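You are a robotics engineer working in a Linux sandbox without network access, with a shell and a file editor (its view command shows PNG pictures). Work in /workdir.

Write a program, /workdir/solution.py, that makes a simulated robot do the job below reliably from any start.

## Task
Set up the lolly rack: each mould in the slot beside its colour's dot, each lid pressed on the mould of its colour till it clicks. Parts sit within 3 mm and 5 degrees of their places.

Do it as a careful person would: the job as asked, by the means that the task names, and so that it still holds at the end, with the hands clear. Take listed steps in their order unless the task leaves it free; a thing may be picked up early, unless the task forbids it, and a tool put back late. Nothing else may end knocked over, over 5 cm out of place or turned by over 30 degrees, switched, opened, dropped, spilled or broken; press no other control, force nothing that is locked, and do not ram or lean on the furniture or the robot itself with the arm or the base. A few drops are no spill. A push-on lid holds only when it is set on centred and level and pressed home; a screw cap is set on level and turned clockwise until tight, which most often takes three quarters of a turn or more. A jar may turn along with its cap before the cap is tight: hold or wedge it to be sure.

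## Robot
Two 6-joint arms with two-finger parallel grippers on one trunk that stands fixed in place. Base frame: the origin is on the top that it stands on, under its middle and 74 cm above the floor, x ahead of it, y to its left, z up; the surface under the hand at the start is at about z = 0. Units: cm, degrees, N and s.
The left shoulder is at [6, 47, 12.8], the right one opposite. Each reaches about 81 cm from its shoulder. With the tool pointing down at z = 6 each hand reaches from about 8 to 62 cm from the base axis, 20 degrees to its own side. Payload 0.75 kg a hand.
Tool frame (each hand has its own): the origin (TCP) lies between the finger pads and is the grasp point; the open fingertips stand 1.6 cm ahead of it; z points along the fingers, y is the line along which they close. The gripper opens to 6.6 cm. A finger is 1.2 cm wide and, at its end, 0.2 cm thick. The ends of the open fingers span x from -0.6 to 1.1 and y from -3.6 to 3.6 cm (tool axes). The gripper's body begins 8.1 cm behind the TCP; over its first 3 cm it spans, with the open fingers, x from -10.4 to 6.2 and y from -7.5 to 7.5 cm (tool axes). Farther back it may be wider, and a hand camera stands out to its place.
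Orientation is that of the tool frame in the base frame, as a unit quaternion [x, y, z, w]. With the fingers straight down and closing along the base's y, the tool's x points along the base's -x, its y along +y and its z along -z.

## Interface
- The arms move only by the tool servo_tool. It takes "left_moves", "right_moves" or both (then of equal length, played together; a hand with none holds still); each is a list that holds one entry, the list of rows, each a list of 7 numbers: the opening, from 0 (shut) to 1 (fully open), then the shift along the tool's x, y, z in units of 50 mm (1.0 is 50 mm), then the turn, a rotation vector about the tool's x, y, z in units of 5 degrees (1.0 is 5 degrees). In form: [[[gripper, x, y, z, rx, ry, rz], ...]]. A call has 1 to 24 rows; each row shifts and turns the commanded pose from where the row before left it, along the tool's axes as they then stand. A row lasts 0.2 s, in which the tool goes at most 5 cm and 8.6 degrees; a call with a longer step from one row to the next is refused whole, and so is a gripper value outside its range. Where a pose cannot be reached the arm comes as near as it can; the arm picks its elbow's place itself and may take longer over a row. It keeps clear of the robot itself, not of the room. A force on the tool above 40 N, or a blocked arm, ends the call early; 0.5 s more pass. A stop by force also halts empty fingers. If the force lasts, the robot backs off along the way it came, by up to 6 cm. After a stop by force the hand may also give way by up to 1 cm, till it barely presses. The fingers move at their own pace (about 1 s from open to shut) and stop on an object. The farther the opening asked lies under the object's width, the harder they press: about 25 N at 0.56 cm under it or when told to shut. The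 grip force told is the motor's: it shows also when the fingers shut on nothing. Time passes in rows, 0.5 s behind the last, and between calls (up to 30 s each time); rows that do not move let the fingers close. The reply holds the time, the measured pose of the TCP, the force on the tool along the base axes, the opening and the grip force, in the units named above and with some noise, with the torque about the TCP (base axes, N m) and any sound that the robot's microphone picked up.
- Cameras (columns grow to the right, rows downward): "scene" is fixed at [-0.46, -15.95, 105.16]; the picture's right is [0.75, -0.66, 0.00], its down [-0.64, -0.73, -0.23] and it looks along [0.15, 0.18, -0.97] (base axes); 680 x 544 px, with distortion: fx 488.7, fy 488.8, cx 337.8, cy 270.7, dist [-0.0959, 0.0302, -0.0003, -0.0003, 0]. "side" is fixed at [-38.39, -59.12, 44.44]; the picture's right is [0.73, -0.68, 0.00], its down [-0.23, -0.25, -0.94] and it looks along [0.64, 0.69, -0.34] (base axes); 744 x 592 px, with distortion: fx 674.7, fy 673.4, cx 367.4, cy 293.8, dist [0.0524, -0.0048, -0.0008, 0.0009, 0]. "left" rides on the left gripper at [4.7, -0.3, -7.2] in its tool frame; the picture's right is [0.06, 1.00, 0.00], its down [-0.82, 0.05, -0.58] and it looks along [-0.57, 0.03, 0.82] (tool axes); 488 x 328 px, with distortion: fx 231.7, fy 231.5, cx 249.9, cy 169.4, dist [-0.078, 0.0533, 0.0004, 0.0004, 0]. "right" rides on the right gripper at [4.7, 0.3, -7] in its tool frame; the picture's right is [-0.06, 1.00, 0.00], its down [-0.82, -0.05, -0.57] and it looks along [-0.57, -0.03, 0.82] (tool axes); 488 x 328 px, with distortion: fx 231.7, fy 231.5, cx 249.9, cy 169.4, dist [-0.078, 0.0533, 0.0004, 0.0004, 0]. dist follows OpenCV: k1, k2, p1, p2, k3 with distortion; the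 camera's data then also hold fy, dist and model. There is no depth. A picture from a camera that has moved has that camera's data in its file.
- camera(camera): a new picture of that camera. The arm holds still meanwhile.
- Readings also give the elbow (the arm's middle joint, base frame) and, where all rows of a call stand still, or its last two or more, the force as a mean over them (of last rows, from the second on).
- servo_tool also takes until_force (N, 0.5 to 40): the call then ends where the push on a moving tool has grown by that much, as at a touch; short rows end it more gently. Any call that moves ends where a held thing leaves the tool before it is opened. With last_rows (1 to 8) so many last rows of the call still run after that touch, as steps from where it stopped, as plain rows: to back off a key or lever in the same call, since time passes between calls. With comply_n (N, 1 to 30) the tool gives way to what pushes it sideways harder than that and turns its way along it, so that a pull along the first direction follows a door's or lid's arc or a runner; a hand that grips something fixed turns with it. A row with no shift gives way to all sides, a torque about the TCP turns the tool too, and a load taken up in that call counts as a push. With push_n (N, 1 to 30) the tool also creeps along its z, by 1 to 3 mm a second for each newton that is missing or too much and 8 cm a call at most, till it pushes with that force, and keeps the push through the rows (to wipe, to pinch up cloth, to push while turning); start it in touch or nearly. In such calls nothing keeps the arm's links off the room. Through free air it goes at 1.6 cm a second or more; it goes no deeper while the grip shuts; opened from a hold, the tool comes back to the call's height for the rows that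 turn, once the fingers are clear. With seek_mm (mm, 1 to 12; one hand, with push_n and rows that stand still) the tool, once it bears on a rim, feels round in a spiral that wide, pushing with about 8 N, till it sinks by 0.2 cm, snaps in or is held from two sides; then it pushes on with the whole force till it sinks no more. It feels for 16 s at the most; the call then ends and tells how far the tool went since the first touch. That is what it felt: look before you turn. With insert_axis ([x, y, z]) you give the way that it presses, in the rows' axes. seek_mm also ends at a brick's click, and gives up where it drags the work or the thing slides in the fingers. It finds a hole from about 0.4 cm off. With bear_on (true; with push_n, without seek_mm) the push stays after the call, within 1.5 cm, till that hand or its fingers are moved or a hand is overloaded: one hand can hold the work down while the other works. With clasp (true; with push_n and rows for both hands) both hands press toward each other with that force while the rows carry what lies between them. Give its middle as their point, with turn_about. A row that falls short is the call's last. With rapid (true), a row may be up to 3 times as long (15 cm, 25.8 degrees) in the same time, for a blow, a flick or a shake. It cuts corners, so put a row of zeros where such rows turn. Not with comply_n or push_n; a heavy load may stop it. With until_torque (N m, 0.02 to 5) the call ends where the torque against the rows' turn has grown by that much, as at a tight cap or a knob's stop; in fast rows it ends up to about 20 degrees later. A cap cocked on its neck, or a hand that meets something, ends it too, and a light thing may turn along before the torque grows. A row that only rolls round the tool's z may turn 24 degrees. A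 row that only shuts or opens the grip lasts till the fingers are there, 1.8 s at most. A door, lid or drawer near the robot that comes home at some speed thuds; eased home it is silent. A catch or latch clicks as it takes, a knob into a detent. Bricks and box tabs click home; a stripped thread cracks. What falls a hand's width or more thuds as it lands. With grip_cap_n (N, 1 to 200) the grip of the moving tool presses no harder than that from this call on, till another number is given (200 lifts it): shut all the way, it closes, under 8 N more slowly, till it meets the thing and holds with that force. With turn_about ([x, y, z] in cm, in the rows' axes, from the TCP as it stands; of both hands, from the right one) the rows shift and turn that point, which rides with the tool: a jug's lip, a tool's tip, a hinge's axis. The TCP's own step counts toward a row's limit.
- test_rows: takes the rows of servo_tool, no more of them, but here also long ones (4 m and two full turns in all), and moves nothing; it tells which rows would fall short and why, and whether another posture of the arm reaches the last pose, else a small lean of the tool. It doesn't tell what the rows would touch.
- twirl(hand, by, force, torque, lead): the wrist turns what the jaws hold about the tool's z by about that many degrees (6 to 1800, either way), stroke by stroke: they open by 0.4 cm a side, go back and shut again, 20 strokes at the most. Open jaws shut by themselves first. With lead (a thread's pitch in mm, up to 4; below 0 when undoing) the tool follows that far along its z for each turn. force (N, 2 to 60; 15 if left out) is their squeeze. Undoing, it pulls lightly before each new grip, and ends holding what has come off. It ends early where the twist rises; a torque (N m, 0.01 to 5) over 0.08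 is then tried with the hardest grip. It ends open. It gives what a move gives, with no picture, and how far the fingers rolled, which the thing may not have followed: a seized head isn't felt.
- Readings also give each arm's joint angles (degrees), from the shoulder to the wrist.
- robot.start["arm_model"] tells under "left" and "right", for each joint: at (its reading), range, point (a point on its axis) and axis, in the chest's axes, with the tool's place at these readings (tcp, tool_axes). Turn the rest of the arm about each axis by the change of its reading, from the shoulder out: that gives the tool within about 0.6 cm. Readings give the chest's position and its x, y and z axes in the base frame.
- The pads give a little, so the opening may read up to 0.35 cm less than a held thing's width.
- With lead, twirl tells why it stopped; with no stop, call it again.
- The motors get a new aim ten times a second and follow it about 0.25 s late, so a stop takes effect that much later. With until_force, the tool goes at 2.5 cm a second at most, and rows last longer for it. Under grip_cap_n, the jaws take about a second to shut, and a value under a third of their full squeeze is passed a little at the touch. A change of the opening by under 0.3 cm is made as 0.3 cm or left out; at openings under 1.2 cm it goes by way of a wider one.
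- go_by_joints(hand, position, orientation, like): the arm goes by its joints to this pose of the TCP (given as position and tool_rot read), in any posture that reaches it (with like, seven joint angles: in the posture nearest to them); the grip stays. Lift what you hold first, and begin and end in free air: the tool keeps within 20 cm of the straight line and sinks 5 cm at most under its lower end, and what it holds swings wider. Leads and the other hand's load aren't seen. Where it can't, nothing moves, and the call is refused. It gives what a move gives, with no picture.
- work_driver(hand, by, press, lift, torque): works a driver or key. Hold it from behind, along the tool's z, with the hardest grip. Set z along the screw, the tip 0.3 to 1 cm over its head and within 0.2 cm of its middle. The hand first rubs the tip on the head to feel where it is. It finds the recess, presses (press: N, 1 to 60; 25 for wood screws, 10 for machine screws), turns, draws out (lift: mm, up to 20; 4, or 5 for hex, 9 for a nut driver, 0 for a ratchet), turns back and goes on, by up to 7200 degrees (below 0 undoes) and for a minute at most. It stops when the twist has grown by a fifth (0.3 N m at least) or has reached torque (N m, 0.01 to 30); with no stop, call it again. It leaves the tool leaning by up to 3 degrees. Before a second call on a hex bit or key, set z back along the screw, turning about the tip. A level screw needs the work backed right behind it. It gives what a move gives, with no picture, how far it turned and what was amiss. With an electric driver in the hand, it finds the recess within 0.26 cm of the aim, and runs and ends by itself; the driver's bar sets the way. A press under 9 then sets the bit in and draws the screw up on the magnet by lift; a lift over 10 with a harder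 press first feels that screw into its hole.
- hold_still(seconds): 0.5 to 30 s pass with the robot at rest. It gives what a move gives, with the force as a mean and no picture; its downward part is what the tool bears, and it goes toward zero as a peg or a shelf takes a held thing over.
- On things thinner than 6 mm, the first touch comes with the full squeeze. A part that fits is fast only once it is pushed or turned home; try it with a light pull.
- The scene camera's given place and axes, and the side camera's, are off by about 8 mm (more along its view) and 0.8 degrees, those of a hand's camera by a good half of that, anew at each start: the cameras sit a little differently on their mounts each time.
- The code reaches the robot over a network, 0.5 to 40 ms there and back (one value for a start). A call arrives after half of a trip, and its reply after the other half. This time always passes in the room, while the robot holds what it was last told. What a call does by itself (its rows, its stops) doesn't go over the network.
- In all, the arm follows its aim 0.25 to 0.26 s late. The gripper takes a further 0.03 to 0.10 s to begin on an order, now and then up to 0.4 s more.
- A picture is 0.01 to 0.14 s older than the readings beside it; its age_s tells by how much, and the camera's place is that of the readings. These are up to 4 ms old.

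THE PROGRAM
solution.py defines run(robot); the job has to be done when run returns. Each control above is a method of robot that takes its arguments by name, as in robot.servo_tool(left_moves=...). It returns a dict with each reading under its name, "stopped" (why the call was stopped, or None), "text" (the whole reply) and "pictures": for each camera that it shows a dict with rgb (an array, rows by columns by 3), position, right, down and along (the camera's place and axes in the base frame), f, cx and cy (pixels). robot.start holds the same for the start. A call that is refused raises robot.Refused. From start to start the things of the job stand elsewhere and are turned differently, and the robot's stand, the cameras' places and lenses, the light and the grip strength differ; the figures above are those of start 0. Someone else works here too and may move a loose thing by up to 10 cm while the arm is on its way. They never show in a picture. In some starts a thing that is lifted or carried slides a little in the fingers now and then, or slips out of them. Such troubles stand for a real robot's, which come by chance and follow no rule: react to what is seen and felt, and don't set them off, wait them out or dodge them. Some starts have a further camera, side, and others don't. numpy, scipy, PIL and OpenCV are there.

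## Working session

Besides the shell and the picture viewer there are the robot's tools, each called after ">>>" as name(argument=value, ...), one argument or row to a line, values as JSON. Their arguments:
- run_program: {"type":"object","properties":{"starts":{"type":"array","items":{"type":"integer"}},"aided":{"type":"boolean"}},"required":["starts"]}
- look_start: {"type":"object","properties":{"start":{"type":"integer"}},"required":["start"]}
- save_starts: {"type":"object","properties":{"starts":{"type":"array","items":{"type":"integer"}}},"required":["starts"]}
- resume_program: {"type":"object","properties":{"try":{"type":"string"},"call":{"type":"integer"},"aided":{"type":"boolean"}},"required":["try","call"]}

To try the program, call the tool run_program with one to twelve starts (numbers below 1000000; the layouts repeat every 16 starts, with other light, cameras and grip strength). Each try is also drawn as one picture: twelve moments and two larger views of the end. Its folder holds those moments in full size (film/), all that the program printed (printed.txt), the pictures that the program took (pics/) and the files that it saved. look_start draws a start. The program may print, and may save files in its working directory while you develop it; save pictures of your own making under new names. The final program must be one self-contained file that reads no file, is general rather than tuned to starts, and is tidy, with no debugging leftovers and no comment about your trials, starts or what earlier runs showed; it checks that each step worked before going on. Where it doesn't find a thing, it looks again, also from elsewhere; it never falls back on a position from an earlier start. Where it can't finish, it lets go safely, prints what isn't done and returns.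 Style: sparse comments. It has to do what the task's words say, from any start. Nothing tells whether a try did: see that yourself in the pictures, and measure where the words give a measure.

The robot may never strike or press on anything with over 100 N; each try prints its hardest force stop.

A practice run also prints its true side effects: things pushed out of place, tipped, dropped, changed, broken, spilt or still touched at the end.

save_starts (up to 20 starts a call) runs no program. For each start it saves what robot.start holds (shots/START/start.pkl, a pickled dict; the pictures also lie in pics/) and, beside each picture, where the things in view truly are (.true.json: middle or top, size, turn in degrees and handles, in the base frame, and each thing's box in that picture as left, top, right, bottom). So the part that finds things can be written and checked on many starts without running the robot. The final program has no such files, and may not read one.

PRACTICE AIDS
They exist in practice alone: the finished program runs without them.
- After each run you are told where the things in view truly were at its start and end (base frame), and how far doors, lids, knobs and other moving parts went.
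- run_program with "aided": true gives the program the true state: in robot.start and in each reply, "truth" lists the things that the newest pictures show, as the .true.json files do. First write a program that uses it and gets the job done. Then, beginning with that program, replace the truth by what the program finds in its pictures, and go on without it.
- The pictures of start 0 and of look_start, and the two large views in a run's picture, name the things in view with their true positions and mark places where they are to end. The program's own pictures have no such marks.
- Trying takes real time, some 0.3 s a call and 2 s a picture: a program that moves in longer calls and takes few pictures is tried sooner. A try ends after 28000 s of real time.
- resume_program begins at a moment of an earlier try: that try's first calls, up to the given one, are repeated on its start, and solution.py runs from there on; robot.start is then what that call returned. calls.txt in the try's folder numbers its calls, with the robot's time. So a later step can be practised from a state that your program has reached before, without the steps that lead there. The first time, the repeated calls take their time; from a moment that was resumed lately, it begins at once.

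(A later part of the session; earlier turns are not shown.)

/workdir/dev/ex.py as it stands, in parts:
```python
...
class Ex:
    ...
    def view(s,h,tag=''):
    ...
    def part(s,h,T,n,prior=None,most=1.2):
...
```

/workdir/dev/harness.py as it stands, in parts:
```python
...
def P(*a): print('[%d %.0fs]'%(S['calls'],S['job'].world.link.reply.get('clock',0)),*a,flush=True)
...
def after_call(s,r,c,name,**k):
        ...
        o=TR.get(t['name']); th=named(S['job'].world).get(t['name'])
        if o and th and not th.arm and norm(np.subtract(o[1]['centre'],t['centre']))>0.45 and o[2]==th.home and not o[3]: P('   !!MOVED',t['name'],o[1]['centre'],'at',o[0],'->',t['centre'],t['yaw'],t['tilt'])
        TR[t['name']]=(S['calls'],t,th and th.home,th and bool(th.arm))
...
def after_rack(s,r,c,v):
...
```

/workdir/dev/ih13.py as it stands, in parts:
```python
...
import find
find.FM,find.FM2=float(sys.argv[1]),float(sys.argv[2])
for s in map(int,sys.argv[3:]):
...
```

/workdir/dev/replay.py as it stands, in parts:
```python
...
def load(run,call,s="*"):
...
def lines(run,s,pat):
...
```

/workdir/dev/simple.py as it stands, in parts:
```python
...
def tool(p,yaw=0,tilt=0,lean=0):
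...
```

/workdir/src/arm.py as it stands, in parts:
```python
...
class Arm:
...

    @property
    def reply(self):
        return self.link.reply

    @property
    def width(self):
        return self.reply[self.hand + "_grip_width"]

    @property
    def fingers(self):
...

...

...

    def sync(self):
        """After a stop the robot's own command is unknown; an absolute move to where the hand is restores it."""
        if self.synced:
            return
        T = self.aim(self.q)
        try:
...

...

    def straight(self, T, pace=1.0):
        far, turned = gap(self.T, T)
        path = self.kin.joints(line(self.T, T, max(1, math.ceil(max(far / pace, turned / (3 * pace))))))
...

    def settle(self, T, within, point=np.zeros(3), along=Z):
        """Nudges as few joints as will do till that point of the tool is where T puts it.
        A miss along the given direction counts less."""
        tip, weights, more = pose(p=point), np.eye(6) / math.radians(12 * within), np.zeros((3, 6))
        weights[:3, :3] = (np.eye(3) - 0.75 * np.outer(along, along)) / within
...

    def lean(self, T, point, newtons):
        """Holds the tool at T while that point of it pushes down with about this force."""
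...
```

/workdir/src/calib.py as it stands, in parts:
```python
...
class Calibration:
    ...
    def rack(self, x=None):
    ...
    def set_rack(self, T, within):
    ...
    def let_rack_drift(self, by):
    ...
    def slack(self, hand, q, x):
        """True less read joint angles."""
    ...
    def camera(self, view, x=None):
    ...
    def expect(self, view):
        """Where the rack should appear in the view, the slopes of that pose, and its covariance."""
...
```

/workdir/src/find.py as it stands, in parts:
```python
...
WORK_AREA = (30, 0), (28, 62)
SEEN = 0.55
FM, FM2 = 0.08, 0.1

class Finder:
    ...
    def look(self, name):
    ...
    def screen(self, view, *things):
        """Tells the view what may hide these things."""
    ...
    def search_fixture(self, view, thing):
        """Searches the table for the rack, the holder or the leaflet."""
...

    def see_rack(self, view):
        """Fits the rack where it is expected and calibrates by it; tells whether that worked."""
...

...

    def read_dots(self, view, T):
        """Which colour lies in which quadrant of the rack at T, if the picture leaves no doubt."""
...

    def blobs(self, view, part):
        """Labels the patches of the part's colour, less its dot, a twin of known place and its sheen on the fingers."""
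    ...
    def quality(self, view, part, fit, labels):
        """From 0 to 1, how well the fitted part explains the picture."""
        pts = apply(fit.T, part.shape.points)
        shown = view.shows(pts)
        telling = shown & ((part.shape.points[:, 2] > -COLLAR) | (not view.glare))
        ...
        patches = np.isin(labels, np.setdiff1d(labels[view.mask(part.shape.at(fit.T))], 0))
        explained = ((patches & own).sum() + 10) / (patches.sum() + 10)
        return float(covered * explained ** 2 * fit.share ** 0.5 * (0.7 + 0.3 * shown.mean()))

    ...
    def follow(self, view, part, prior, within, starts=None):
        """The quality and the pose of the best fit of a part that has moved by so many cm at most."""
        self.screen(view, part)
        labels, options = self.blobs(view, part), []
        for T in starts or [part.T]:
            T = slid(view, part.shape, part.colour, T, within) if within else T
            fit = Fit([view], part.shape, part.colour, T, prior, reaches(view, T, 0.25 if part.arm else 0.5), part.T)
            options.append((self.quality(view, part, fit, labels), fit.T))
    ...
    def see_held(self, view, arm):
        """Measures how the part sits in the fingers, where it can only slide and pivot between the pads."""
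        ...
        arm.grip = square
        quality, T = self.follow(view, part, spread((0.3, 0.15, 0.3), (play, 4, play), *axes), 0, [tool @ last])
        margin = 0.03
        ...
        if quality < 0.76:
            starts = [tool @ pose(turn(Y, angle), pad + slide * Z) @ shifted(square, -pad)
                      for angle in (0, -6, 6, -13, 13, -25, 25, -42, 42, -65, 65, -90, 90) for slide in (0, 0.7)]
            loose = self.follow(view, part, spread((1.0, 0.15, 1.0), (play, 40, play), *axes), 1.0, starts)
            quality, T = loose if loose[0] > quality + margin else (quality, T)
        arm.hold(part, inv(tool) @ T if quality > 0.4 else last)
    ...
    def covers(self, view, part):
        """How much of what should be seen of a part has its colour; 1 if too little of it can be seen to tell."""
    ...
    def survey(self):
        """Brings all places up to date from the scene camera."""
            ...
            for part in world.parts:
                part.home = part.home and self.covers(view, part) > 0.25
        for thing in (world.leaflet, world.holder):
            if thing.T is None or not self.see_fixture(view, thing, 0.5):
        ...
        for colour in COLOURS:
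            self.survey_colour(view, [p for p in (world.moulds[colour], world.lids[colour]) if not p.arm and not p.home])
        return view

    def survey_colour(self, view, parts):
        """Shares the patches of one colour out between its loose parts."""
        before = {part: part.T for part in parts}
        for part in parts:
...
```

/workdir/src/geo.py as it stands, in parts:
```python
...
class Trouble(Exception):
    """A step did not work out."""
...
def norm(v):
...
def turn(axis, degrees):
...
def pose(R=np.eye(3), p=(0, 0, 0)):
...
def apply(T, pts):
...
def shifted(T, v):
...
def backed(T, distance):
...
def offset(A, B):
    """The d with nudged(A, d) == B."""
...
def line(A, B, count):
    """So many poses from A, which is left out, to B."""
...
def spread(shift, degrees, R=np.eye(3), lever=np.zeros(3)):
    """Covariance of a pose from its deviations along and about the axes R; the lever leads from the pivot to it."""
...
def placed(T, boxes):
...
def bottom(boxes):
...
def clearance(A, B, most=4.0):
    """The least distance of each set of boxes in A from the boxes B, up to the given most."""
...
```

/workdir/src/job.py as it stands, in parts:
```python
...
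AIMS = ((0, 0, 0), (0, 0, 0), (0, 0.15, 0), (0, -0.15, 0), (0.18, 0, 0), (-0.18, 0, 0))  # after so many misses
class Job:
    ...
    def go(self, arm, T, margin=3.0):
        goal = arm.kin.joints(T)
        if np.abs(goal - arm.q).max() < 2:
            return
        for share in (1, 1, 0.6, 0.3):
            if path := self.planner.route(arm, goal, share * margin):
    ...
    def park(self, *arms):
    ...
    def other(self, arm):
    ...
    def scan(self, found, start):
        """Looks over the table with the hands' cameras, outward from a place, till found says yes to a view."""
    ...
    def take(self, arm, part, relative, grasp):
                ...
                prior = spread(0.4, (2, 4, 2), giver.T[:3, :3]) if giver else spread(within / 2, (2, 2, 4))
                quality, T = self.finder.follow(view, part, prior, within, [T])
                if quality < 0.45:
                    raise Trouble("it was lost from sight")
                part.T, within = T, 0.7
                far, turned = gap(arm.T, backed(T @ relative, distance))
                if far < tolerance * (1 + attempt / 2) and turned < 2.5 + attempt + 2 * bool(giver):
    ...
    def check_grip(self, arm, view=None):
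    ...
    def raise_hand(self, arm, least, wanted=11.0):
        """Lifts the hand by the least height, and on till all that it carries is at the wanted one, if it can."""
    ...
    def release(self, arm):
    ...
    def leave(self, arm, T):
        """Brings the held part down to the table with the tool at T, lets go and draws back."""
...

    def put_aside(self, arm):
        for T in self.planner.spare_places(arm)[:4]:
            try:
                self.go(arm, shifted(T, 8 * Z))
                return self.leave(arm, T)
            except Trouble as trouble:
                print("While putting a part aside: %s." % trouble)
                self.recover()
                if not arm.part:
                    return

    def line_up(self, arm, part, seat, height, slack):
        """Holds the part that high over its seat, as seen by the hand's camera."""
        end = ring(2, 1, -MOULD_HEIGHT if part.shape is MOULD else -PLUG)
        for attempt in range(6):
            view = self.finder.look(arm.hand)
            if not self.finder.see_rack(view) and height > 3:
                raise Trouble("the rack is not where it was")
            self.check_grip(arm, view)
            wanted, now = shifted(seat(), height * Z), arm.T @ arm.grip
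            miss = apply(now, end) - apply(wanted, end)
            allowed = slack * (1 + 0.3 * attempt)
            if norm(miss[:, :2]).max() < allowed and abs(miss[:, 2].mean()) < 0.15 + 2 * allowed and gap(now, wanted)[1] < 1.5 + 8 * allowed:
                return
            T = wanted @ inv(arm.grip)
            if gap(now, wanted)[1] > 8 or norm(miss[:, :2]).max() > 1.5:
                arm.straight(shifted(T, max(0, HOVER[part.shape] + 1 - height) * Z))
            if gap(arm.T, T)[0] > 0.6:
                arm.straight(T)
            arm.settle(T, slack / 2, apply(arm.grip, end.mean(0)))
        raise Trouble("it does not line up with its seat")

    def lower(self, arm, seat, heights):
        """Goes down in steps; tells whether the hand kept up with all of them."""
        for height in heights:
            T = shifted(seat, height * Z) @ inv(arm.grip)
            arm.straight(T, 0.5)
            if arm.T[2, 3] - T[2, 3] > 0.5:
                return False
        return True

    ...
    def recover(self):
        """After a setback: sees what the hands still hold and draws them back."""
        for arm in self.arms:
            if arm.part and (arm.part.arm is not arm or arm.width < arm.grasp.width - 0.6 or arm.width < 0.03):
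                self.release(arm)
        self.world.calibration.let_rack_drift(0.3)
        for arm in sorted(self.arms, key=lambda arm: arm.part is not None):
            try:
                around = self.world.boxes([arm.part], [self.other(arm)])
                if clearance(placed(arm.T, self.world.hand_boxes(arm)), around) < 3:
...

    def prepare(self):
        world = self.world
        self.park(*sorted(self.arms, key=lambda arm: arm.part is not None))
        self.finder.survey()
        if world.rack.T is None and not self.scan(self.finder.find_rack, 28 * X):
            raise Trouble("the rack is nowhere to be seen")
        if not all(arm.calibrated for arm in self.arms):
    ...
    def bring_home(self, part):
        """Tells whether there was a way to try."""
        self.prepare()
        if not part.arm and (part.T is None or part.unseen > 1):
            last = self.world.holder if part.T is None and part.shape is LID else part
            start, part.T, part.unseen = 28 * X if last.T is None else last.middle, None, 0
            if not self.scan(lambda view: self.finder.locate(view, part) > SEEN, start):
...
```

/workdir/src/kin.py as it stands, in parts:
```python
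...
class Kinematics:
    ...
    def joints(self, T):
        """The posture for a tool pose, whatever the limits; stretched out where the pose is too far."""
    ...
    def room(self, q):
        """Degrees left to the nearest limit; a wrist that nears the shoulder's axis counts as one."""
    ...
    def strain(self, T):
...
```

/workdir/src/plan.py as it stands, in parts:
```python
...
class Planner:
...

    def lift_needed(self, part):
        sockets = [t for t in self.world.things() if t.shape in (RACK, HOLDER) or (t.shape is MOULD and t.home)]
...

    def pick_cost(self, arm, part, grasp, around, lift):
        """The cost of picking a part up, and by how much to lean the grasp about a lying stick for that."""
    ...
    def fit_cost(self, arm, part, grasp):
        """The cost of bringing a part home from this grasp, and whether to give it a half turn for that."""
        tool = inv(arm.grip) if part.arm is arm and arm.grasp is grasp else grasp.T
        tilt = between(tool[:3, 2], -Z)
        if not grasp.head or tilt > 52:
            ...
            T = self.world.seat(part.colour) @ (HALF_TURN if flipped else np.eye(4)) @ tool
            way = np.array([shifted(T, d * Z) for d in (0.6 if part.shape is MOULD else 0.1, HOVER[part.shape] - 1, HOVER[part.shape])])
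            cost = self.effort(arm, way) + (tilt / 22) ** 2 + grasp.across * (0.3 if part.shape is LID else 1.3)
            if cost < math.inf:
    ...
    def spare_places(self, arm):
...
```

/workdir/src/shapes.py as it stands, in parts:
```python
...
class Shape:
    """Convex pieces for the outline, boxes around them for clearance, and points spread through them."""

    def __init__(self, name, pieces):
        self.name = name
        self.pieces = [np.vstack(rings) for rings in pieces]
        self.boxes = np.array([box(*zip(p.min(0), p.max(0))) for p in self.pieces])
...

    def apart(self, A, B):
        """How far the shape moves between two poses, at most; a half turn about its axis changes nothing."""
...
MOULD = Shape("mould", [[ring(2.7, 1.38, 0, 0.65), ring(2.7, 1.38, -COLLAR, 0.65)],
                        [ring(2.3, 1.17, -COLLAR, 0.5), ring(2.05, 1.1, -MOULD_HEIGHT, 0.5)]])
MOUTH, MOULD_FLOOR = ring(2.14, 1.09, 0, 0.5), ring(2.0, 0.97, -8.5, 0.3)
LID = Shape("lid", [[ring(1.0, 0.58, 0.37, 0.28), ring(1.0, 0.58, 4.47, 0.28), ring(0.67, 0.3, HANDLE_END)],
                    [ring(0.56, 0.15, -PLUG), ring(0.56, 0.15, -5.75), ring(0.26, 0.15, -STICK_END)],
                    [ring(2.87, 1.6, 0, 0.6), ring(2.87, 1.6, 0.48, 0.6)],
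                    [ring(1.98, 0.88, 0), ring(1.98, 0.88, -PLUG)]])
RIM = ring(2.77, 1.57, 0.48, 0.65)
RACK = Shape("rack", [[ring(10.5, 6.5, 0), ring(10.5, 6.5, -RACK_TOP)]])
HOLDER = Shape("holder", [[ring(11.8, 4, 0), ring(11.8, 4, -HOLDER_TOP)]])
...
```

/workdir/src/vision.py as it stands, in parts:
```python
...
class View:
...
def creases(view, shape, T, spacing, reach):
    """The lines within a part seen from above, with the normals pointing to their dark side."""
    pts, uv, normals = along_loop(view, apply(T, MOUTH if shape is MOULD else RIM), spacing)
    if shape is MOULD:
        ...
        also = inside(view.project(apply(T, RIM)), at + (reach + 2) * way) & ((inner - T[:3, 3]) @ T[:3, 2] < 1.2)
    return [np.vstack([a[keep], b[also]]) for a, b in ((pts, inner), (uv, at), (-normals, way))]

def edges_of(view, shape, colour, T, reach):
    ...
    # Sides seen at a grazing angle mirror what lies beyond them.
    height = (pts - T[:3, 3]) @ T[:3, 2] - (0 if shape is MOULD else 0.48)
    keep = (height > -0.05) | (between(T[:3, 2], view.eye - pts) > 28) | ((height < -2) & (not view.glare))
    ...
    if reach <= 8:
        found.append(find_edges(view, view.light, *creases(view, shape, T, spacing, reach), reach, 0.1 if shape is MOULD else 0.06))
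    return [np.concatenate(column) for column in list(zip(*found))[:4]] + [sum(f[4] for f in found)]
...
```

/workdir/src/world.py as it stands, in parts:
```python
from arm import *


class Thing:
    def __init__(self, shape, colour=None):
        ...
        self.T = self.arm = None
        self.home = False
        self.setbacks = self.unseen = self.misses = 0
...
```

```bash
cd /workdir; cat > dev/ed.py <<'E'
def sub(f,a,b,n=1):
    f='/workdir/src/'+f+'.py'
    s=open(f).read(); assert s.count(a)>=1,(f,a); assert n==0 or s.count(a)==1,(f,a,s.count(a)); open(f,'w').write(s.replace(a,b))
def between(f,a,b,new):
    f='/workdir/src/'+f+'.py'
    s=open(f).read(); i=s.index(a); j=s.index(b,i) if b else len(s); open(f,'w').write(s[:i]+new+s[j:])
E
cd dev; python3 - <<'E'
from ed import *
sub('shapes','''    """Convex pieces for the outline, boxes around them for clearance, and points spread through them."""

    def __init__(self, name, pieces):
        self.name = name
''','''    """Convex pieces for the outline, creases within it, boxes for clearance, and points spread through them."""

    def __init__(self, name, pieces, creases=()):
        self.name, self.creases = name, creases
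''')
sub('shapes','''    def apart(self''','''    def squeezed(self, share):
        return Shape(self.name, [[p * (share, 1, 1)] for p in self.pieces], [c * (share, 1, 1) for c in self.creases])

    def apart(self''')
sub('shapes','''ring(2.05, 1.1, -MOULD_HEIGHT, 0.5)]])
MOUTH, MOULD_FLOOR = ring(2.14, 1.09, 0, 0.5), ring(2.0, 0.97, -8.5, 0.3)
''','''ring(2.05, 1.1, -MOULD_HEIGHT, 0.5)]],
              [ring(2.14, 1.09, 0, 0.5), ring(2.0, 0.97, -8.5, 0.3)])
''')
sub('shapes','''ring(1.98, 0.88, -PLUG)]])
RIM = ring(2.77, 1.57, 0.48, 0.65)
''','''ring(1.98, 0.88, -PLUG)]],
            [ring(2.77, 1.57, 0.48, 0.65)])
''')
between('vision','''    pts, uv, normals = along_loop(view, apply(T, MOUTH if''','''    return [np.vstack([a[keep]''','''    rim, *floor = (apply(T, crease) for crease in shape.creases)
    pts, uv, normals = along_loop(view, rim, spacing)
    if floor:
        inner, at, way = along_loop(view, floor[0], spacing)
        keep, also, way = slice(None), inside(view.project(rim), at + (reach + 2) * way), -way
    else:
        handle = hull_of(view, shape.at(T)[0])
        inner, at, way = along_loop(view, handle, spacing / 1.5)
        keep = ~inside(view.project(handle), uv)
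        also = inside(view.project(rim), at + (reach + 2) * way) & ((inner - T[:3, 3]) @ T[:3, 2] < 1.2)
''')
sub('vision','''- (0 if shape is MOULD else 0.48)''','''- shape.creases[0][0, 2]''')
sub('vision','''        found.append(find_edges(view, view.light, *creases(view, shape, T, spacing, reach), reach, 0.1 if shape is MOULD else 0.06))''','''        least = 0.1 if shape.name == "mould" else 0.06
        found.append(find_edges(view, view.light, *creases(view, shape, T, spacing, reach), reach, least))''')
sub('world','''    @property
    def boxes(self):''','''    @property
    def looks(self):
        """The shape as it appears; gripped across its head, a part gives."""
        if self.arm and self.arm.grasp.across and (self.arm.grasp.head or os.environ.get("T")) and not os.environ.get("N"):
            return self.shape.squeezed(np.clip((self.arm.width + 0.12) / self.arm.grasp.width, 0.8, 1))
        return self.shape

    @property
    def boxes(self):''')
sub('world','from arm import *','from arm import *\nimport os')
between('find','''        pts = apply(fit.T, part.shape.points)
        shown''','''        explained''','''        shape = part.looks
        pts = apply(fit.T, shape.points)
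        shown = view.shows(pts)
        telling = shown & ((shape.points[:, 2] > -COLLAR) | (not view.glare))
        if telling.mean() < 0.12 or fit.matched < 6:
            return 0.0
        covered = sample(view.tint(part.colour, True), view.project(pts[telling])).mean()
        own = view.mask(shape.at(fit.T), 2)
        patches = np.isin(labels, np.setdiff1d(labels[view.mask(shape.at(fit.T))], 0))
''')
sub('find','''        labels, options = self.blobs(view, part), []
        for T in starts or [part.T]:
            T = slid(view, part.shape, part.colour, T, within) if within else T
            fit = Fit([view], part.shape, part''','''        labels, shape, options = self.blobs(view, part), part.looks, []
        for T in starts or [part.T]:
            T = slid(view, shape, part.colour, T, within) if within else T
            fit = Fit([view], shape, part''')
E
cd ..; cat > dev/ih15.py <<'E'
from replay import *
import find
for pat in ('lid .*vs Hx','mould .*vs Hx','lid .*vs Tx'):
  out=[]
  for s in (1,5,6,8,10,14):
    last=None
    for c,l in lines(15,s,r' held | shut '):
        if ' shut ' in l: last='shut'; continue
        if last!='shut': continue
        last=None
        if not re.search(pat,l): continue
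        J,W,v=load(15,c,s); a=W.arms[v.name]; g0=a.grip; W.things(); tool=a.T
        q,T=J.finder.follow(v,a.part,spread(0.3,(1.2,4,1.2),tool[:3,:3]),0)
        d=offset(g0,inv(tool)@T)
        out.append('%.2f q%.2f z%+.2f p%+.0f'%(a.width,q,d[2],np.degrees(d[4])))
  print(pat,' | '.join(out))
E
N=1 python3 dev/ih15.py; echo; T=1 python3 dev/ih15.py
```

```text
lid .*vs Hx 1.67 q0.66 z+0.00 p-2 | 1.67 q0.62 z+0.96 p-1 | 1.67 q0.61 z-0.04 p-1 | 1.65 q0.59 z+0.98 p-1 | 1.65 q0.60 z-0.08 p-2 | 1.65 q0.66 z+0.93 p-1 | 1.69 q0.65 z+0.83 p-0 | 1.69 q0.62 z+0.94 p+0 | 1.69 q0.64 z+0.96 p-0 | 1.69 q0.66 z-0.07 p-1 | 1.69 q0.70 z+0.78 p-4 | 1.69 q0.74 z+0.98 p-1 | 1.65 q0.67 z+0.76 p+6 | 1.65 q0.63 z-0.17 p-8 | 1.88 q0.71 z+0.01 p-1 | 1.65 q0.71 z+1.04 p-7
mould .*vs Hx 5.07 q0.82 z-0.09 p-0 | 5.05 q0.77 z+0.21 p+0 | 5.05 q0.83 z+0.14 p+1 | 5.09 q0.90 z+0.08 p+0 | 5.09 q0.87 z+0.04 p-0 | 5.09 q0.80 z+0.16 p+0 | 5.07 q0.84 z-0.00 p-0
lid .*vs Tx 0.99 q0.82 z+0.05 p-1 | 0.99 q0.84 z+0.02 p+1 | 0.99 q0.87 z+0.05 p-1 | 0.83 q0.76 z+0.10 p+5 | 0.84 q0.82 z+0.06 p-1 | 0.97 q0.79 z-0.11 p-2 | 0.98 q0.69 z-0.03 p+2 | 0.78 q0.71 z+0.01 p+1 | 0.82 q0.85 z-0.02 p-0 | 0.90 q0.51 z-0.39 p+0 | 0.78 q0.50 z-0.37 p-2 | 0.89 q0.75 z-0.14 p-1 | 0.76 q0.60 z-0.04 p+2 | 0.76 q0.58 z-0.03 p+2 | 1.01 q0.82 z+0.03 p-1 | 0.99 q0.78 z+0.06 p-0 | 0.99 q0.52 z+0.01 p-1 | 0.99 q0.81 z+0.10 p-1 | 0.82 q0.82 z+0.14 p-1 | 0.84 q0.73 z+0.03 p-1

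lid .*vs Hx 1.67 q0.81 z+0.00 p-1 | 1.67 q0.75 z+0.05 p-2 | 1.67 q0.78 z-0.03 p-1 | 1.65 q0.73 z+0.01 p-2 | 1.65 q0.78 z-0.02 p-2 | 1.65 q0.79 z-0.08 p-2 | 1.69 q0.77 z-0.02 p-1 | 1.69 q0.79 z+0.06 p-1 | 1.69 q0.80 z+0.04 p-1 | 1.69 q0.83 z-0.04 p-1 | 1.69 q0.72 z+0.12 p+0 | 1.69 q0.82 z+0.05 p-1 | 1.65 q0.78 z+0.04 p-0 | 1.65 q0.83 z-0.02 p-2 | 1.88 q0.71 z+0.01 p-1 | 1.65 q0.83 z+0.00 p-1
mould .*vs Hx 5.07 q0.85 z-0.04 p-0 | 5.05 q0.96 z-0.00 p-0 | 5.05 q0.91 z-0.03 p+0 | 5.09 q0.95 z-0.00 p+0 | 5.09 q0.92 z-0.01 p-0 | 5.09 q0.93 z+0.00 p-0 | 5.07 q0.88 z-0.04 p-0
lid .*vs Tx 0.99 q0.84 z+0.02 p-1 | 0.99 q0.83 z-0.02 p+2 | 0.99 q0.87 z+0.01 p-1 | 0.83 q0.64 z-0.94 p+5 | 0.84 q0.78 z-0.54 p+4 | 0.97 q0.80 z-0.16 p-2 | 0.98 q0.71 z-0.07 p+1 | 0.78 q0.57 z-1.13 p+11 | 0.82 q0.62 z-1.18 p+8 | 0.90 q0.50 z-0.55 p+1 | 0.78 q0.36 z-0.54 p-1 | 0.89 q0.73 z-0.45 p+1 | 0.76 q0.54 z-0.04 p+1 | 0.76 q0.52 z-0.04 p+1 | 1.01 q0.82 z+0.03 p-1 | 0.99 q0.78 z+0.04 p-0 | 0.99 q0.52 z-0.02 p-1 | 0.99 q0.81 z+0.06 p-1 | 0.82 q0.69 z-0.51 p+5 | 0.84 q0.67 z-0.53 p+5
```

```bash
cd /workdir/dev; python3 - <<'E'
from ed import *
sub('world','''(self.arm.grasp.head or os.environ.get("T")) and not os.environ.get("N")''','self.arm.grasp.head')
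sub('world','\nimport os','')
between('find','''        quality, T = self.follow(view, part, spread((0.3, 0.15, 0.3)''','''            starts = [tool''','''        firm = view.glare and part.shape is LID and arm.grasp.head and FM > 0  # its stick, which shows a pivot, is hard to see there
        quality, T = self.follow(view, part, spread((0.3, 0.15, 0.3), (play, 0.1 if firm else 4, play), *axes), 0, [tool @ last])
        if quality < (FM if firm else 0.76):
''')
sub('find','quality + margin','quality + (0.1 if firm else 0.03)')
E
cd ..; sed -i "s/find.FM,find.FM2=float(sys.argv\[1\]),float(sys.argv\[2\])/find.FM=float(sys.argv[1])/" dev/ih13.py
(V=1 python3 dev/ih13.py -1 0.03 1 5 6 8 10 14 > /tmp/a.txt &  V=1 python3 dev/ih13.py 0.62 0.1 1 5 6 8 10 14 > /tmp/b.txt; wait); paste /tmp/a.txt /tmp/b.txt | grep -E "mean|mould| x "
```

```text
1 20 mean err 1.90 max 9 n>3 1	1 20 mean err 1.65 max 6 n>3 2
120 yellow mould x -21 0.85 1 1 0 -0.04 -0.1	120 yellow mould x -21 0.85 1 1 0 -0.04 -0.1
122 yellow mould x -21 0.76 1 0 0 0.01 -0.0	122 yellow mould x -21 0.76 1 0 0 0.01 -0.0
362 yellow lid x 28 0.81 0 66 66 0.0 -1.5	362 yellow lid x 28 0.81 0 66 66 0.0 -1.5
366 yellow lid x 28 0.75 1 0 1 0.02 1.6	366 yellow lid x 28 0.7 1 1 1 0.0 0.0
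369 yellow lid x 21 0.74 1 9 0 0.06 -9.2	369 yellow lid x 28 0.69 1 1 0 0.01 0.0
379 yellow lid x 28 0.71 1 6 9 -0.02 10.3	379 yellow lid x 28 0.71 1 3 9 0.02 0.0
382 yellow lid x 28 0.67 1 1 2 -0.02 0.8	382 yellow lid x 28 0.72 1 4 2 -0.02 0.0
390 yellow lid x 28 0.68 1 3 4 0.02 0.9	390 yellow lid x 28 0.69 1 4 4 0.01 0.0
394 yellow lid x 28 0.55 1 1 2 0.09 0.5	394 yellow lid x 28 0.55 1 4 2 0.06 0.0
398 yellow lid x 36 0.53 1 6 3 0.0 9.1	398 yellow lid x 28 0.51 1 8 3 0.0 0.0
5 47 mean err 2.94 max 6 n>3 19	5 47 mean err 0.40 max 1 n>3 0
6 13 mean err 1.85 max 7 n>3 2	6 13 mean err 1.08 max 2 n>3 0
294 yellow lid x 28 0.79 1 53 52 0.05 -0.2	294 yellow lid x 28 0.8 1 54 52 0.05 0.0
298 yellow lid x 28 0.69 1 0 2 0.18 -3.2	298 yellow lid x 28 0.69 1 4 2 0.01 0.0
307 yellow lid x 28 0.75 1 5 4 0.2 2.7	307 yellow lid x 28 0.74 1 6 4 0.39 -0.0
309 yellow lid x 28 0.74 1 0 1 0.03 -0.5	309 yellow lid x 28 0.72 1 1 1 0.03 -0.0
313 yellow lid x 28 0.71 1 2 1 0.08 2.0	313 yellow lid x 28 0.68 1 2 1 0.06 0.0
321 yellow lid x 21 0.7 1 8 1 0.06 -10.2	321 yellow lid x 28 0.72 1 2 1 -0.01 -0.0
364 red lid x 21 0.77 1 84 85 -0.05 -1.4	364 red lid x 21 0.77 1 85 85 -0.0 -0.0
369 red lid x 21 0.68 1 20 19 0.05 -0.1	369 red lid x 21 0.67 1 19 19 0.05 -0.0
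389 red lid x 21 0.71 1 14 14 -0.04 -1.2	389 red lid x 21 0.68 1 13 14 -0.0 -0.0
422 red lid x 21 0.73 1 21 21 0.01 -2.5	422 red lid x 21 0.69 1 19 21 0.04 0.0
425 red lid x 21 0.78 1 17 17 0.01 -0.2	425 red lid x 21 0.71 1 16 17 0.04 -0.0
457 red lid x 21 0.76 1 20 21 -0.01 -0.6	457 red lid x 21 0.75 1 20 21 0.0 -0.0
460 red lid x 21 0.74 1 3 2 0.17 1.0	460 red lid x 21 0.67 1 3 2 0.08 0.0
464 red lid x 14 0.68 1 6 3 -0.11 -9.2	464 red lid x 21 0.65 1 5 3 -0.07 -0.0
472 red lid x 14 0.65 1 4 4 -0.03 -0.5	472 red lid x 21 0.67 1 5 4 0.02 -0.0
480 red lid x 14 0.7 1 3 5 0.02 0.1	480 red lid x 21 0.65 1 6 5 0.01 -0.0
488 red lid x 14 0.71 1 2 7 -0.04 -0.7	488 red lid x 21 0.68 1 8 7 0.01 -0.0
8 41 mean err 0.76 max 3 n>3 0	8 41 mean err 3.56 max 9 n>3 16
50 green mould x 7 0.97 1 1 0 0.02 -1.3	50 green mould x 7 0.97 1 1 0 0.02 -1.3
52 green mould x 7 0.98 1 3 5 0.01 0.0	52 green mould x 7 0.98 1 3 5 0.01 0.0
59 green mould x 7 0.98 1 3 4 -0.0 0.1	59 green mould x 7 0.98 1 3 4 -0.0 0.1
67 green mould x 7 0.98 1 4 5 0.01 0.0	67 green mould x 7 0.98 1 4 5 0.01 0.0
71 green mould x 7 1.0 1 6 7 -0.02 2.5	71 green mould x 7 1.0 1 6 7 -0.02 2.5
73 green mould x 7 0.98 1 3 4 0.0 0.0	73 green mould x 7 0.98 1 3 4 0.0 0.0
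77 green mould x 14 1.0 1 5 6 -0.03 3.7	77 green mould x 14 1.0 1 5 6 -0.03 3.7
81 green mould x 14 0.97 1 2 3 -0.0 0.1	81 green mould x 14 0.97 1 2 3 -0.0 0.1
89 green mould x 14 0.93 1 6 6 -0.02 4.1	89 green mould x 14 0.93 1 6 6 -0.02 4.1
247 blue mould x 0 0.91 0 0 0 -0.03 0.4	247 blue mould x 0 0.91 0 0 0 -0.03 0.4
249 blue mould x 0 0.93 1 2 0 0.09 -1.9	249 blue mould x 0 0.93 1 2 0 0.09 -1.9
837 red lid x 28 0.78 1 83 83 -0.08 -1.5	837 red lid x 28 0.75 1 84 83 -0.06 -0.0
841 red lid x 28 0.68 1 7 4 0.13 3.3	841 red lid x 28 0.66 1 5 4 0.12 0.0
849 red lid x 36 0.73 1 15 14 -0.24 8.2	849 red lid x 28 0.67 1 5 14 -0.22 0.0
852 red lid x 36 0.69 1 0 1 -0.01 0.5	852 red lid x 28 0.61 1 10 1 -0.03 -0.0
856 red lid x 36 0.62 1 0 1 -0.08 -0.5	856 red lid x 28 0.55 1 10 1 -0.03 0.0
864 red lid x 36 0.61 1 1 2 -0.01 -0.2	864 red lid x 28 0.56 1 11 2 -0.02 0.0
10 20 mean err 1.05 max 5 n>3 1	10 20 mean err 0.75 max 2 n>3 0
181 blue lid x 14 0.76 1 4 3 0.01 -0.7	181 blue lid x 14 0.75 1 4 3 0.04 -0.0
183 blue lid x 14 0.77 1 5 4 -0.18 -1.8	183 blue lid x 14 0.74 1 2 4 -0.1 -0.0
188 blue lid x 14 0.75 1 46 48 0.17 2.5	188 blue lid x 14 0.75 1 46 48 0.06 0.0
222 blue lid x 14 0.79 1 42 43 0.12 0.1	222 blue lid x 14 0.8 1 42 43 0.12 0.0
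225 blue lid x 14 0.77 1 1 1 -0.03 -0.2	225 blue lid x 14 0.73 1 0 1 -0.06 0.0
229 blue lid x 14 0.73 1 6 6 -0.05 -0.3	229 blue lid x 14 0.74 1 7 6 0.01 0.0
233 blue lid x 14 0.74 1 45 47 0.13 1.2	233 blue lid x 14 0.75 1 46 47 0.08 0.0
268 blue lid x 14 0.76 1 43 44 0.07 -0.3	268 blue lid x 14 0.77 1 43 44 0.08 -0.0
271 blue lid x 14 0.82 1 0 1 -0.0 -0.5	271 blue lid x 14 0.73 1 1 1 -0.0 -0.0
279 blue lid x 14 0.8 1 3 2 0.01 0.6	279 blue lid x 14 0.79 1 3 2 -0.0 0.0
283 blue lid x 7 0.76 1 4 3 -0.15 -2.4	283 blue lid x 14 0.76 1 3 3 -0.05 -0.0
291 blue lid x 7 0.75 1 2 1 -0.08 -0.3	291 blue lid x 14 0.74 1 1 1 -0.04 -0.0
429 red lid x 7 0.82 0 7 7 -0.04 -0.9	429 red lid x 7 0.82 0 7 7 -0.04 -0.9
431 red lid x 7 0.81 1 3 2 0.02 1.1	431 red lid x 7 0.81 1 2 2 -0.03 0.0
433 red lid x 7 0.8 1 3 3 -0.24 -2.7	433 red lid x 7 0.75 1 4 3 -0.08 -0.0
437 red lid x 7 0.77 1 1 1 0.08 1.2	437 red lid x 7 0.72 1 1 1 -0.01 -0.0
445 red lid x 7 0.77 1 1 0 -0.02 0.1	445 red lid x 7 0.76 1 1 0 -0.02 0.0
498 green lid x 90 0.71 0 102 103 0.12 0.1	498 green lid x 90 0.71 0 102 103 0.12 0.1
500 green lid x 90 0.78 1 117 118 0.0 -0.0	500 green lid x 90 0.79 1 117 118 -0.0 -0.0
547 green lid x 21 0.83 1 59 60 0.04 -2.3	547 green lid x 21 0.8 1 60 60 0.07 -0.0
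550 green lid x 21 0.82 1 5 3 0.05 2.7	550 green lid x 21 0.83 1 4 3 0.01 -0.0
552 green lid x 21 0.85 1 2 1 0.01 -0.5	552 green lid x 21 0.85 1 2 1 0.01 -0.0
556 green lid x 14 0.74 1 0 2 -0.07 -3.7	556 green lid x 21 0.71 1 4 2 -0.04 -0.0
561 green lid x 14 0.73 1 6 1 0.01 -5.1	561 green lid x 21 0.7 1 2 1 0.01 -0.0
14 25 mean err 1.40 max 8 n>3 3	14 25 mean err 0.80 max 2 n>3 0
50 blue mould x 0 0.95 0 1 0 -0.01 0.1	50 blue mould x 0 0.95 0 1 0 -0.01 0.1
52 blue mould x 0 0.93 1 2 1 0.04 -1.7	52 blue mould x 0 0.93 1 2 1 0.04 -1.7
109 green mould x 0 0.91 0 1 1 -0.01 -0.1	109 green mould x 0 0.91 0 1 1 -0.01 -0.1
111 green mould x 0 0.93 1 2 1 0.05 -1.9	111 green mould x 0 0.93 1 2 1 0.05 -1.9
162 yellow mould x 7 0.94 1 1 0 0.04 -1.2	162 yellow mould x 7 0.94 1 1 0 0.04 -1.2
164 yellow mould x 7 0.93 1 3 4 -0.03 0.4	164 yellow mould x 7 0.93 1 3 4 -0.03 0.4
236 red mould x 0 0.86 1 1 0 0.0 -1.2	236 red mould x 0 0.86 1 1 0 0.0 -1.2
238 red mould x 0 0.95 1 4 6 0.01 -0.2	238 red mould x 0 0.95 1 4 6 0.01 -0.2
327 green lid x 105 0.78 0 102 102 0.04 -0.2	327 green lid x 105 0.78 0 102 102 0.04 -0.2
330 green lid x 105 0.82 1 124 124 0.05 -0.5	330 green lid x 105 0.8 1 124 124 0.05 -0.0
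432 yellow lid x 28 0.81 1 82 84 -0.03 -2.9	432 yellow lid x 28 0.8 1 85 84 -0.01 -0.0
436 yellow lid x 21 0.72 1 5 2 0.1 -5.8	436 yellow lid x 28 0.67 1 3 2 0.15 -0.0
445 yellow lid x 28 0.78 1 3 4 -0.01 6.9	445 yellow lid x 28 0.77 1 5 4 -0.06 -0.0
447 yellow lid x 21 0.76 1 8 0 0.0 -7.5	447 yellow lid x 28 0.74 1 1 0 -0.02 -0.0
453 yellow lid x 28 0.72 0 16 16 -0.01 8.0	453 yellow lid x 28 0.73 0 16 16 -0.0 -1.4
483 yellow lid x 28 0.71 0 21 20 0.01 -0.8	483 yellow lid x 28 0.71 0 21 20 0.01 -0.8
486 yellow lid x 28 0.79 1 1 1 0.07 -1.0	486 yellow lid x 28 0.78 1 0 1 0.07 -0.0
492 yellow lid x 28 0.78 1 1 2 0.01 0.5	492 yellow lid x 28 0.78 1 1 2 0.02 0.0
496 yellow lid x 21 0.68 1 5 2 0.11 -6.0	496 yellow lid x 28 0.65 1 1 2 0.03 0.0
504 yellow lid x 21 0.73 1 4 5 -0.05 -1.2	504 yellow lid x 28 0.67 1 4 5 0.04 -0.0
512 yellow lid x 21 0.68 1 2 6 0.03 0.7	512 yellow lid x 28 0.64 1 5 6 0.01 -0.0
520 yellow lid x 21 0.67 1 1 6 -0.01 0.2	520 yellow lid x 28 0.63 1 5 6 -0.09 0.0
```

```bash
cd /workdir/dev; python3 - <<'E'
from ed import *
sub('find','SEEN = 0.55\nFM, FM2 = 0.08, 0.1','SEEN = 0.55')
sub('find',' and arm.grasp.head and FM > 0  #',' and arm.grasp.head  #')
sub('find','(FM if firm','(0.62 if firm')
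between('find','    def see_rack(','    def read_dots(','''    def see_rack(self, view, least=12):
        """Fits the rack where it is expected and calibrates by it; tells whether that worked."""
        world, calibration = self.world, self.world.calibration
        T, _, doubt = calibration.expect(view)
        kept, world.rack.T, doubt = world.rack.T, T, doubt + spread(0.2, 0.4)
        self.screen(view, world.rack)
        within = math.sqrt(doubt.diagonal()[:3].max())
        world.rack.T = slid(view, RACK, None, T, 3 * within + 0.5)
        self.screen(view, world.rack)
        fit = Fit([view], RACK, None, world.rack.T, doubt, reaches(view, T, 0.4 + 0.3 * within), T)
        if fit.share < 0.55 or fit.matched < (least if within < 0.7 else 30) or not calibration.see_rack(view, fit):
            world.rack.T = kept
            return False
        seen, view.T = inv(view.T) @ fit.T, calibration.camera(view)
        world.rack.T, world.rack.unseen = view.T @ seen, 0
        return True

    def find_rack(self, view):
        """Looks for the rack where it was, and failing that everywhere."""
        world = self.world
        if world.rack.T is not None and self.see_rack(view):
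            return True
        T = self.search_fixture(view, world.rack)
        if T is None:
            return False
        if world.rack.T is not None and gap(T, world.rack.T)[1] > 90:
            T = T @ HALF_TURN
        world.rack.T, world.dots = T, self.read_dots(view, T) or world.dots
        world.calibration.set_rack(T, 3.0)
        return self.see_rack(view)

''')
sub('find','''                part.home = part.home and self.covers(view, part) > 0.25
''','''                part.home = part.home and self.covers(view, part) > 0.2
''')
sub('find','''if not p.arm and not p.home])
        return view
''','''if not p.arm and not p.home])
        for part in world.parts if world.dots else ():
            if part.T is not None and not part.arm and (part.shape is MOULD or part.clicked):
                part.home = part.shape.apart(part.T, world.seat(part.colour)) < 1.5
        return view
''')
sub('world','self.home = False','self.home = self.clicked = False')

# arm
sub('arm','''    def sync(self):
        """After a stop the robot's own command is unknown; an absolute move to where the hand is restores it."""
        if self.synced:
            return
''','''    def sync(self):
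        """An absolute move to where the hand is, after which the robot's own command is known again."""
''')
sub('arm','''    def straight(self, T, pace=1.0):
''','''    def within_reach(self, T, point):
        """T, leaned about that point of the tool by no more than the joints' limits call for."""
        turns = [angle * turn(Z, heading)[0] for angle in np.radians(np.arange(0, 25, 1.5)) for heading in range(0, 360, 30)]
        axes = Rotation.from_rotvec(turns).as_matrix() @ T[:3, :3]
        poses = pose(axes, apply(T, point) - axes @ point)
        return next(iter(poses[self.kin.room(self.kin.joints(poses)) > 3]), T)

    def straight(self, T, pace=1.0, point=np.zeros(3)):
        T = self.within_reach(T, point)
''')
sub('arm','''        tip, weights, more =''','''        T = self.within_reach(T, point)
        tip, weights, more =''')
sub('arm','''    @property
    def T(self):''','''    @property
    def clicked(self):
        return "snap" in self.heard or "click" in self.heard

    @property
    def T(self):''')

# planner
between('plan','    def lift_needed(','    def pick_cost(','''    def sunk(self, part):
        """How deep the part reaches into the rack, the holder or a mould."""
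        sockets = [t for t in self.world.things() if t is not part and (t.shape in (RACK, HOLDER) or (t.shape is MOULD and t.home))]
        tops = [t.T[2, 3] for t in sockets if clearance(part.boxes, t.boxes) < (0.5 if part.T[2, 2] > 0.8 else -0.5)]
        return max(tops, default=-math.inf) - apply(part.T, part.shape.vertices)[:, 2].min()

    def lift_needed(self, part):
        return max(2.5, self.sunk(part) + 1)

''')
sub('plan','''        tool = inv(arm.grip) if part.arm is arm and arm.grasp is grasp else grasp.T
''','''        held = part.arm is arm and arm.grasp is grasp
        tool, top = (inv(arm.grip), HOVER[part.shape] - (2 if part.shape is LID else 0.8)) if held else (grasp.T, HOVER[part.shape])
''')
sub('plan','HOVER[part.shape] - 1, HOVER[part.shape])])','top - 1, top)])')
sub('plan','grasp.across * (0.3 if part.shape is LID else 1.3)','grasp.across * (0.5 if part.shape is LID else 1.0)')

# job
sub('job','''        goal = arm.kin.joints(T)
        if np.abs(goal - arm.q).max() < 2:
            return
''','''        goal = arm.kin.joints(arm.within_reach(T, 0 * X))
        if np.abs(goal - arm.q).max() < 2:
            return
        if arm.part and self.planner.sunk(arm.part) > 0:
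            raise Trouble("what the %s hand holds is not clear" % arm.hand)
''')
sub('job','''                quality, T = self.finder.follow(view, part, prior, within, [T])
                if quality < 0.45:
                    raise Trouble("it was lost from sight")
                part.T, within = T, 0.7
''','''                quality, seen = self.finder.follow(view, part, prior, within, [T])
                if quality < 0.45:
                    raise Trouble("it was lost from sight")
                part.T = T = line(T, seen, 2)[0] if attempt else seen
                within = 0.7
''')
between('job','    def put_aside(','    def prepare(','''    def put_aside(self, arm):
        try:
            for T in self.planner.spare_places(arm)[:1]:
                self.go(arm, shifted(T, 8 * Z))
                self.leave(arm, T)
        except Trouble as trouble:
            print("While putting a part aside: %s." % trouble)
            self.recover()

    def line_up(self, arm, seat, height, end, slack):
        """Holds the part that high over its seat, as seen by the hand's camera, with its end within the slack.
        Gives the pose that the part would have straight below."""
        for attempt in range(6):
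            view = self.finder.look(arm.hand)
            if not self.finder.see_rack(view, 12 if height > 3 else 30) and height > 3:
                self.world.rack.unseen += 1
                raise Trouble("the rack is not where it was")
            self.check_grip(arm, view)
            wanted, now = shifted(seat(), height * Z), arm.T @ arm.grip
            miss = apply(now, end) - apply(wanted, end)
            allowed = slack * (1 + 0.3 * attempt)
            if norm(miss[:, :2]).max() < allowed and abs(miss[:, 2].mean()) < 0.15 + 2 * allowed and gap(now, wanted)[1] < 1.5 + 8 * allowed:
                return shifted(now, (seat()[2, 3] - now[2, 3]) * Z)
            T, tip = wanted @ inv(arm.grip), apply(arm.grip, end.mean(0))
            if gap(now, wanted)[1] > 10 or norm(miss[:, :2]).max() > 1.5:
                if height < 3:
                    break
                arm.straight(shifted(T, Z), point=tip)
            if norm(apply(arm.T, tip) - apply(T, tip)) > 0.6:
                arm.straight(T, point=tip)
            arm.settle(T, slack / 2, tip)
        raise Trouble("it does not line up with its seat")

    def lower(self, arm, seat, *heights):
        """Goes down in steps; tells whether the hand kept up with all of them."""
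        for height in heights:
            T = shifted(seat, height * Z) @ inv(arm.grip)
            arm.straight(T, 0.5, arm.grip[:3, 3])
            if arm.T[2, 3] - T[2, 3] > 0.5:
                return False
        return True

    def hang_mould(self, arm, seat):
        entry = MOULD_HEIGHT - COLLAR
        below = self.line_up(arm, seat, entry + 0.55, ring(2, 1, -MOULD_HEIGHT), 0.1)
        last = max(0.15, self.world.rack.T[2, 3] + 0.15 - bottom(placed(seat() @ inv(arm.grip), arm.fingers)))
        return self.lower(arm, below, entry - 0.4, entry - 1.1) and self.lower(arm, seat(), 4.5, 2 + last / 2, last)

    def press_lid(self, arm, seat):
        """Sets the lid on and pushes it down ever harder till it clicks."""
        below = self.line_up(arm, seat, STICK_END + 1, ring(0.5, 0.15, -STICK_END), 0.35)
        if not (self.lower(arm, below, 5.4, 4.5) and self.lower(arm, seat(), PLUG + 0.9)):
            return False
        below, arm.heard = self.line_up(arm, seat, PLUG + 0.6, ring(2, 1, -PLUG), 0.14), ""
        try:
            self.lower(arm, below, 0.3)
            for newtons in range(5, 50, 4):
                height = (arm.T @ arm.grip)[2, 3] - below[2, 3]
                if arm.clicked or (newtons > 14 and height > 0.5) or (newtons > 20 and norm(arm.force) > 34):
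                    break
                arm.lean(shifted(below, min(height, 0.4) * Z) @ inv(arm.grip), arm.grip[:3, 3], newtons)
            arm.lean(arm.T, arm.grip[:3, 3], 0)
        except Trouble:
            if not arm.clicked:
                raise
        arm.part.clicked = arm.clicked
        return arm.clicked

    def fit(self, part, arm, grasp, flipped):
        world = self.world

        def seat():
            return world.seat(part.colour) @ pose(p=AIMS[part.misses % len(AIMS)]) @ (HALF_TURN if flipped else np.eye(4))

        self.park(self.other(arm))
        tallest = max([0] + [p.shape.vertices[:, 2].max() + COLLAR * (p.shape is part.shape is MOULD) for p in world.parts if p.home])
        while True:
            over = [shifted(seat(), (HOVER[part.shape] + 0.5 + share * tallest) * Z) @ inv(arm.grip) for share in (1, 0.5, 0)]
            self.go(arm, next((T for T in over if arm.kin.strain(T) < 2.5), over[-1]), 2.0)
            if (self.hang_mould if part.shape is MOULD else self.press_lid)(arm, seat):
                break
            part.misses += 1
            world.calibration.let_rack_drift(0.3)
            if part.misses % 3 == 0:
                raise Trouble("it does not go home")
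            self.raise_hand(arm, self.planner.lift_needed(part))
            self.park(arm)
            self.check_grip(arm)
        self.release(arm)
        part.home = True
        world.calibration.let_rack_drift(0.15)
        self.raise_hand(arm, 5.5)
        view = self.finder.look(arm.hand)
        if self.finder.see_rack(view) and self.finder.follow(view, part, spread(0.12, 0.5), 0)[0] < 0.3:
            part.home = False
            raise Trouble("it does not sit in its place")

    def draw_back(self, arm):
        if clearance(placed(arm.T, self.world.hand_boxes(arm)), self.world.boxes([arm.part], [self.other(arm)])) > 3:
            return
        if arm.part:
            self.raise_hand(arm, self.planner.lift_needed(arm.part))
        else:
            arm.straight(backed(arm.T, 5))

    def recover(self):
        """After a setback: sees what the hands still hold and draws them back. What will not come free is let go."""
        self.world.calibration.let_rack_drift(0.3)
        for arm in sorted(self.arms, key=lambda arm: arm.part is not None and arm.part.arm is arm):
            for again in (False, True):
                try:
                    if arm.part and (again or arm.part.arm is not arm or arm.width < max(0.03, arm.grasp.width - 0.6)):
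                        self.release(arm)
                    self.draw_back(arm)
                except Trouble as trouble:
                    print("While drawing back: %s." % trouble)
                if not arm.part or self.planner.sunk(arm.part) <= 0:
                    break
            arm.sync()

''')
sub('job','''        self.finder.survey()
        if world.rack.T is None and not self.scan(self.finder.find_rack, 28 * X):
''','''        for arm in self.arms:
            arm.sync()
            if arm.part:
                self.finder.see_held(self.finder.look(arm.hand), arm)
        self.finder.survey()
        if (world.rack.T is None or world.rack.unseen) and not self.scan(self.finder.find_rack, 28 * X):
''')
sub('job','''        self.prepare()
        if not part.arm and''','''        self.prepare()
        if part.home:
            return True
        if not part.arm and''')
sub('job','''        for arm in self.arms:
            arm.sync()
        for _ in range(100)''','''        for arm in self.arms:
            arm.sync()
        for _ in range(100)''')
E
cd ..; grep -n "def release" -A5 src/job.py; grep -n "'follow'\|def after_follow\|after_rack\|def after_straight" -A1 dev/harness.py | head -30
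```

```text
145:    def release(self, arm):
146-        arm.set_jaws(arm.grasp.opening)
147-        self.world.things()
148-        arm.let_go()
149-
150-    def hand_over(self, part, taker, grasp, place):
65:def after_rack(s,r,c,v):
66-    f=LF['f']; mark(v,RACK,s.world.rack.T if r else f.T)
--
68:wrap(Finder,'see_rack',after_rack,lambda s,v:s.world.calibration.expect(v)[0])
69-def after_fix(s,r,c,v,t,w): mark(v,t.shape,t.T); (v.name!='scene' or not r) and P('  ',t.shape.name,r,'share %.2f'%LF['f'].share,deg(offset(c,t.T)))
--
71:def after_follow(s,r,c,v,p,*a,**k):
72-    if sys._getframe(2).f_code.co_name in('take','check_home','refresh_around'):
--
74:wrap(Finder,'follow',after_follow,lambda s,v,p,*a,**k:p.T.copy())
75-def after_loc(s,r,c,v,p):
--
93:def after_straight(s,r,c,T,*a,**k):
94-    if sys._getframe(2).f_code.co_name in('lower','leave'): P('   down z %.1f'%T[2,3],'F',s.force,'off',deg(offset(T,s.T)))
```

```bash
cd /workdir/dev; python3 - <<'E'
from ed import *
sub('find','''            if part.T is not None and not part.arm and (part.shape is MOULD or part.clicked):
''','''            if part.T is not None and not part.arm and not part.home and (part.shape is MOULD or part.clicked):
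''')
s=open('harness.py').read()
s=s.replace("def after_rack(s,r,c,v):","def after_rack(s,r,c,v,*a):").replace("after_rack,lambda s,v:","after_rack,lambda s,v,*a:").replace("check_home","fit")
s=s.replace("""P('   !!MOVED',t['name'],o[1]['centre'],'at',o[0],'->',t['centre'],t['yaw'],t['tilt'])""","""P('   !!MOVED',t['name'],o[1]['centre'],'->',t['centre'],t['yaw'],t['tilt'])""")
open('harness.py','w').write(s)
E
cd ..; python3 -m pyflakes src/*.py 2>/dev/null | grep -v "may be undefined\|unable to detect" | head; cat dev/pl1.py; timeout 550 python3 dev/pl1.py 6 14 2>&1 | tail -30
```

```text
from dv import *
def show(steps):
    if steps is None: return 'NONE'
    return ' > '.join('%s %s %s%s%d%s'%(k,a.hand[0].upper(),'H' if g.head else 'T','x' if g.across else 'y',g.pitch,' roll%d'%d if k=='pick' and d else '') if k!='fit' else 'fit' for k,a,g,d in steps)
for s in map(int,sys.argv[1:]):
    W=true_world(s); P=Planner(W); print('---',s,[n for n,t in named(W).items() if t.T is None])
    todo=list(W.parts); tries=0
    while todo and tries<14:
        p=todo.pop(0); tries+=1
        if p.T is None: p.home=True; continue
        t=time.time(); st=P.plan(p); print('  ',str(p).ljust(13),p.middle[:2].round(),show(st),'%.1fs'%(time.time()-t))
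        if st: p.home=True
        else: todo.append(p)
--- 6 []
   blue mould    [33. 16.] pick L Hy-7 > fit 3.4s
   green mould   [23. 10.] pick L Hy0 > fit 0.3s
   yellow mould  [46. 11.] pick L Hy7 > set down R Hy7 > fit 0.3s
   red mould     [35. 40.] pick L Hx14 > fit 0.2s
   blue lid      [ 25. -20.] pick R Tx90 roll13 > hand over L Hx14 > fit 2.7s
   green lid     [ 40. -34.] NONE 0.3s
   yellow lid    [ 14. -20.] pick R Tx75 > hand over L Hx21 > fit 0.3s
   red lid       [ 30. -36.] pick R Tx-120 > hand over L Hx21 > fit 0.3s
   green lid     [ 40. -34.] pick R Hx-90 > hand over L Ty-90 > hand over R Hy-7 > fit 0.3s
--- 14 []
   blue mould    [17. 35.] pick L Hx0 > set down R Hy0 > fit 3.3s
   green mould   [15. 19.] pick L Hx0 > set down R Hy0 > fit 0.2s
   yellow mould  [42.  6.] pick L Hx7 > set down R Hy0 > fit 0.3s
   red mould     [43. 24.] pick L Hx0 > set down R Hy0 > fit 0.2s
   blue lid      [ 29. -49.] pick R Hy0 > fit 2.6s
   green lid     [ 47. -38.] pick R Hx90 > hand over L Ty90 > hand over R Hy-7 > fit 0.3s
   yellow lid    [ 19. -30.] pick R Tx105 > hand over L Hx28 > fit 0.3s
   red lid       [ 37. -37.] pick R Tx105 > hand over L Hx36 > fit 0.2s
```

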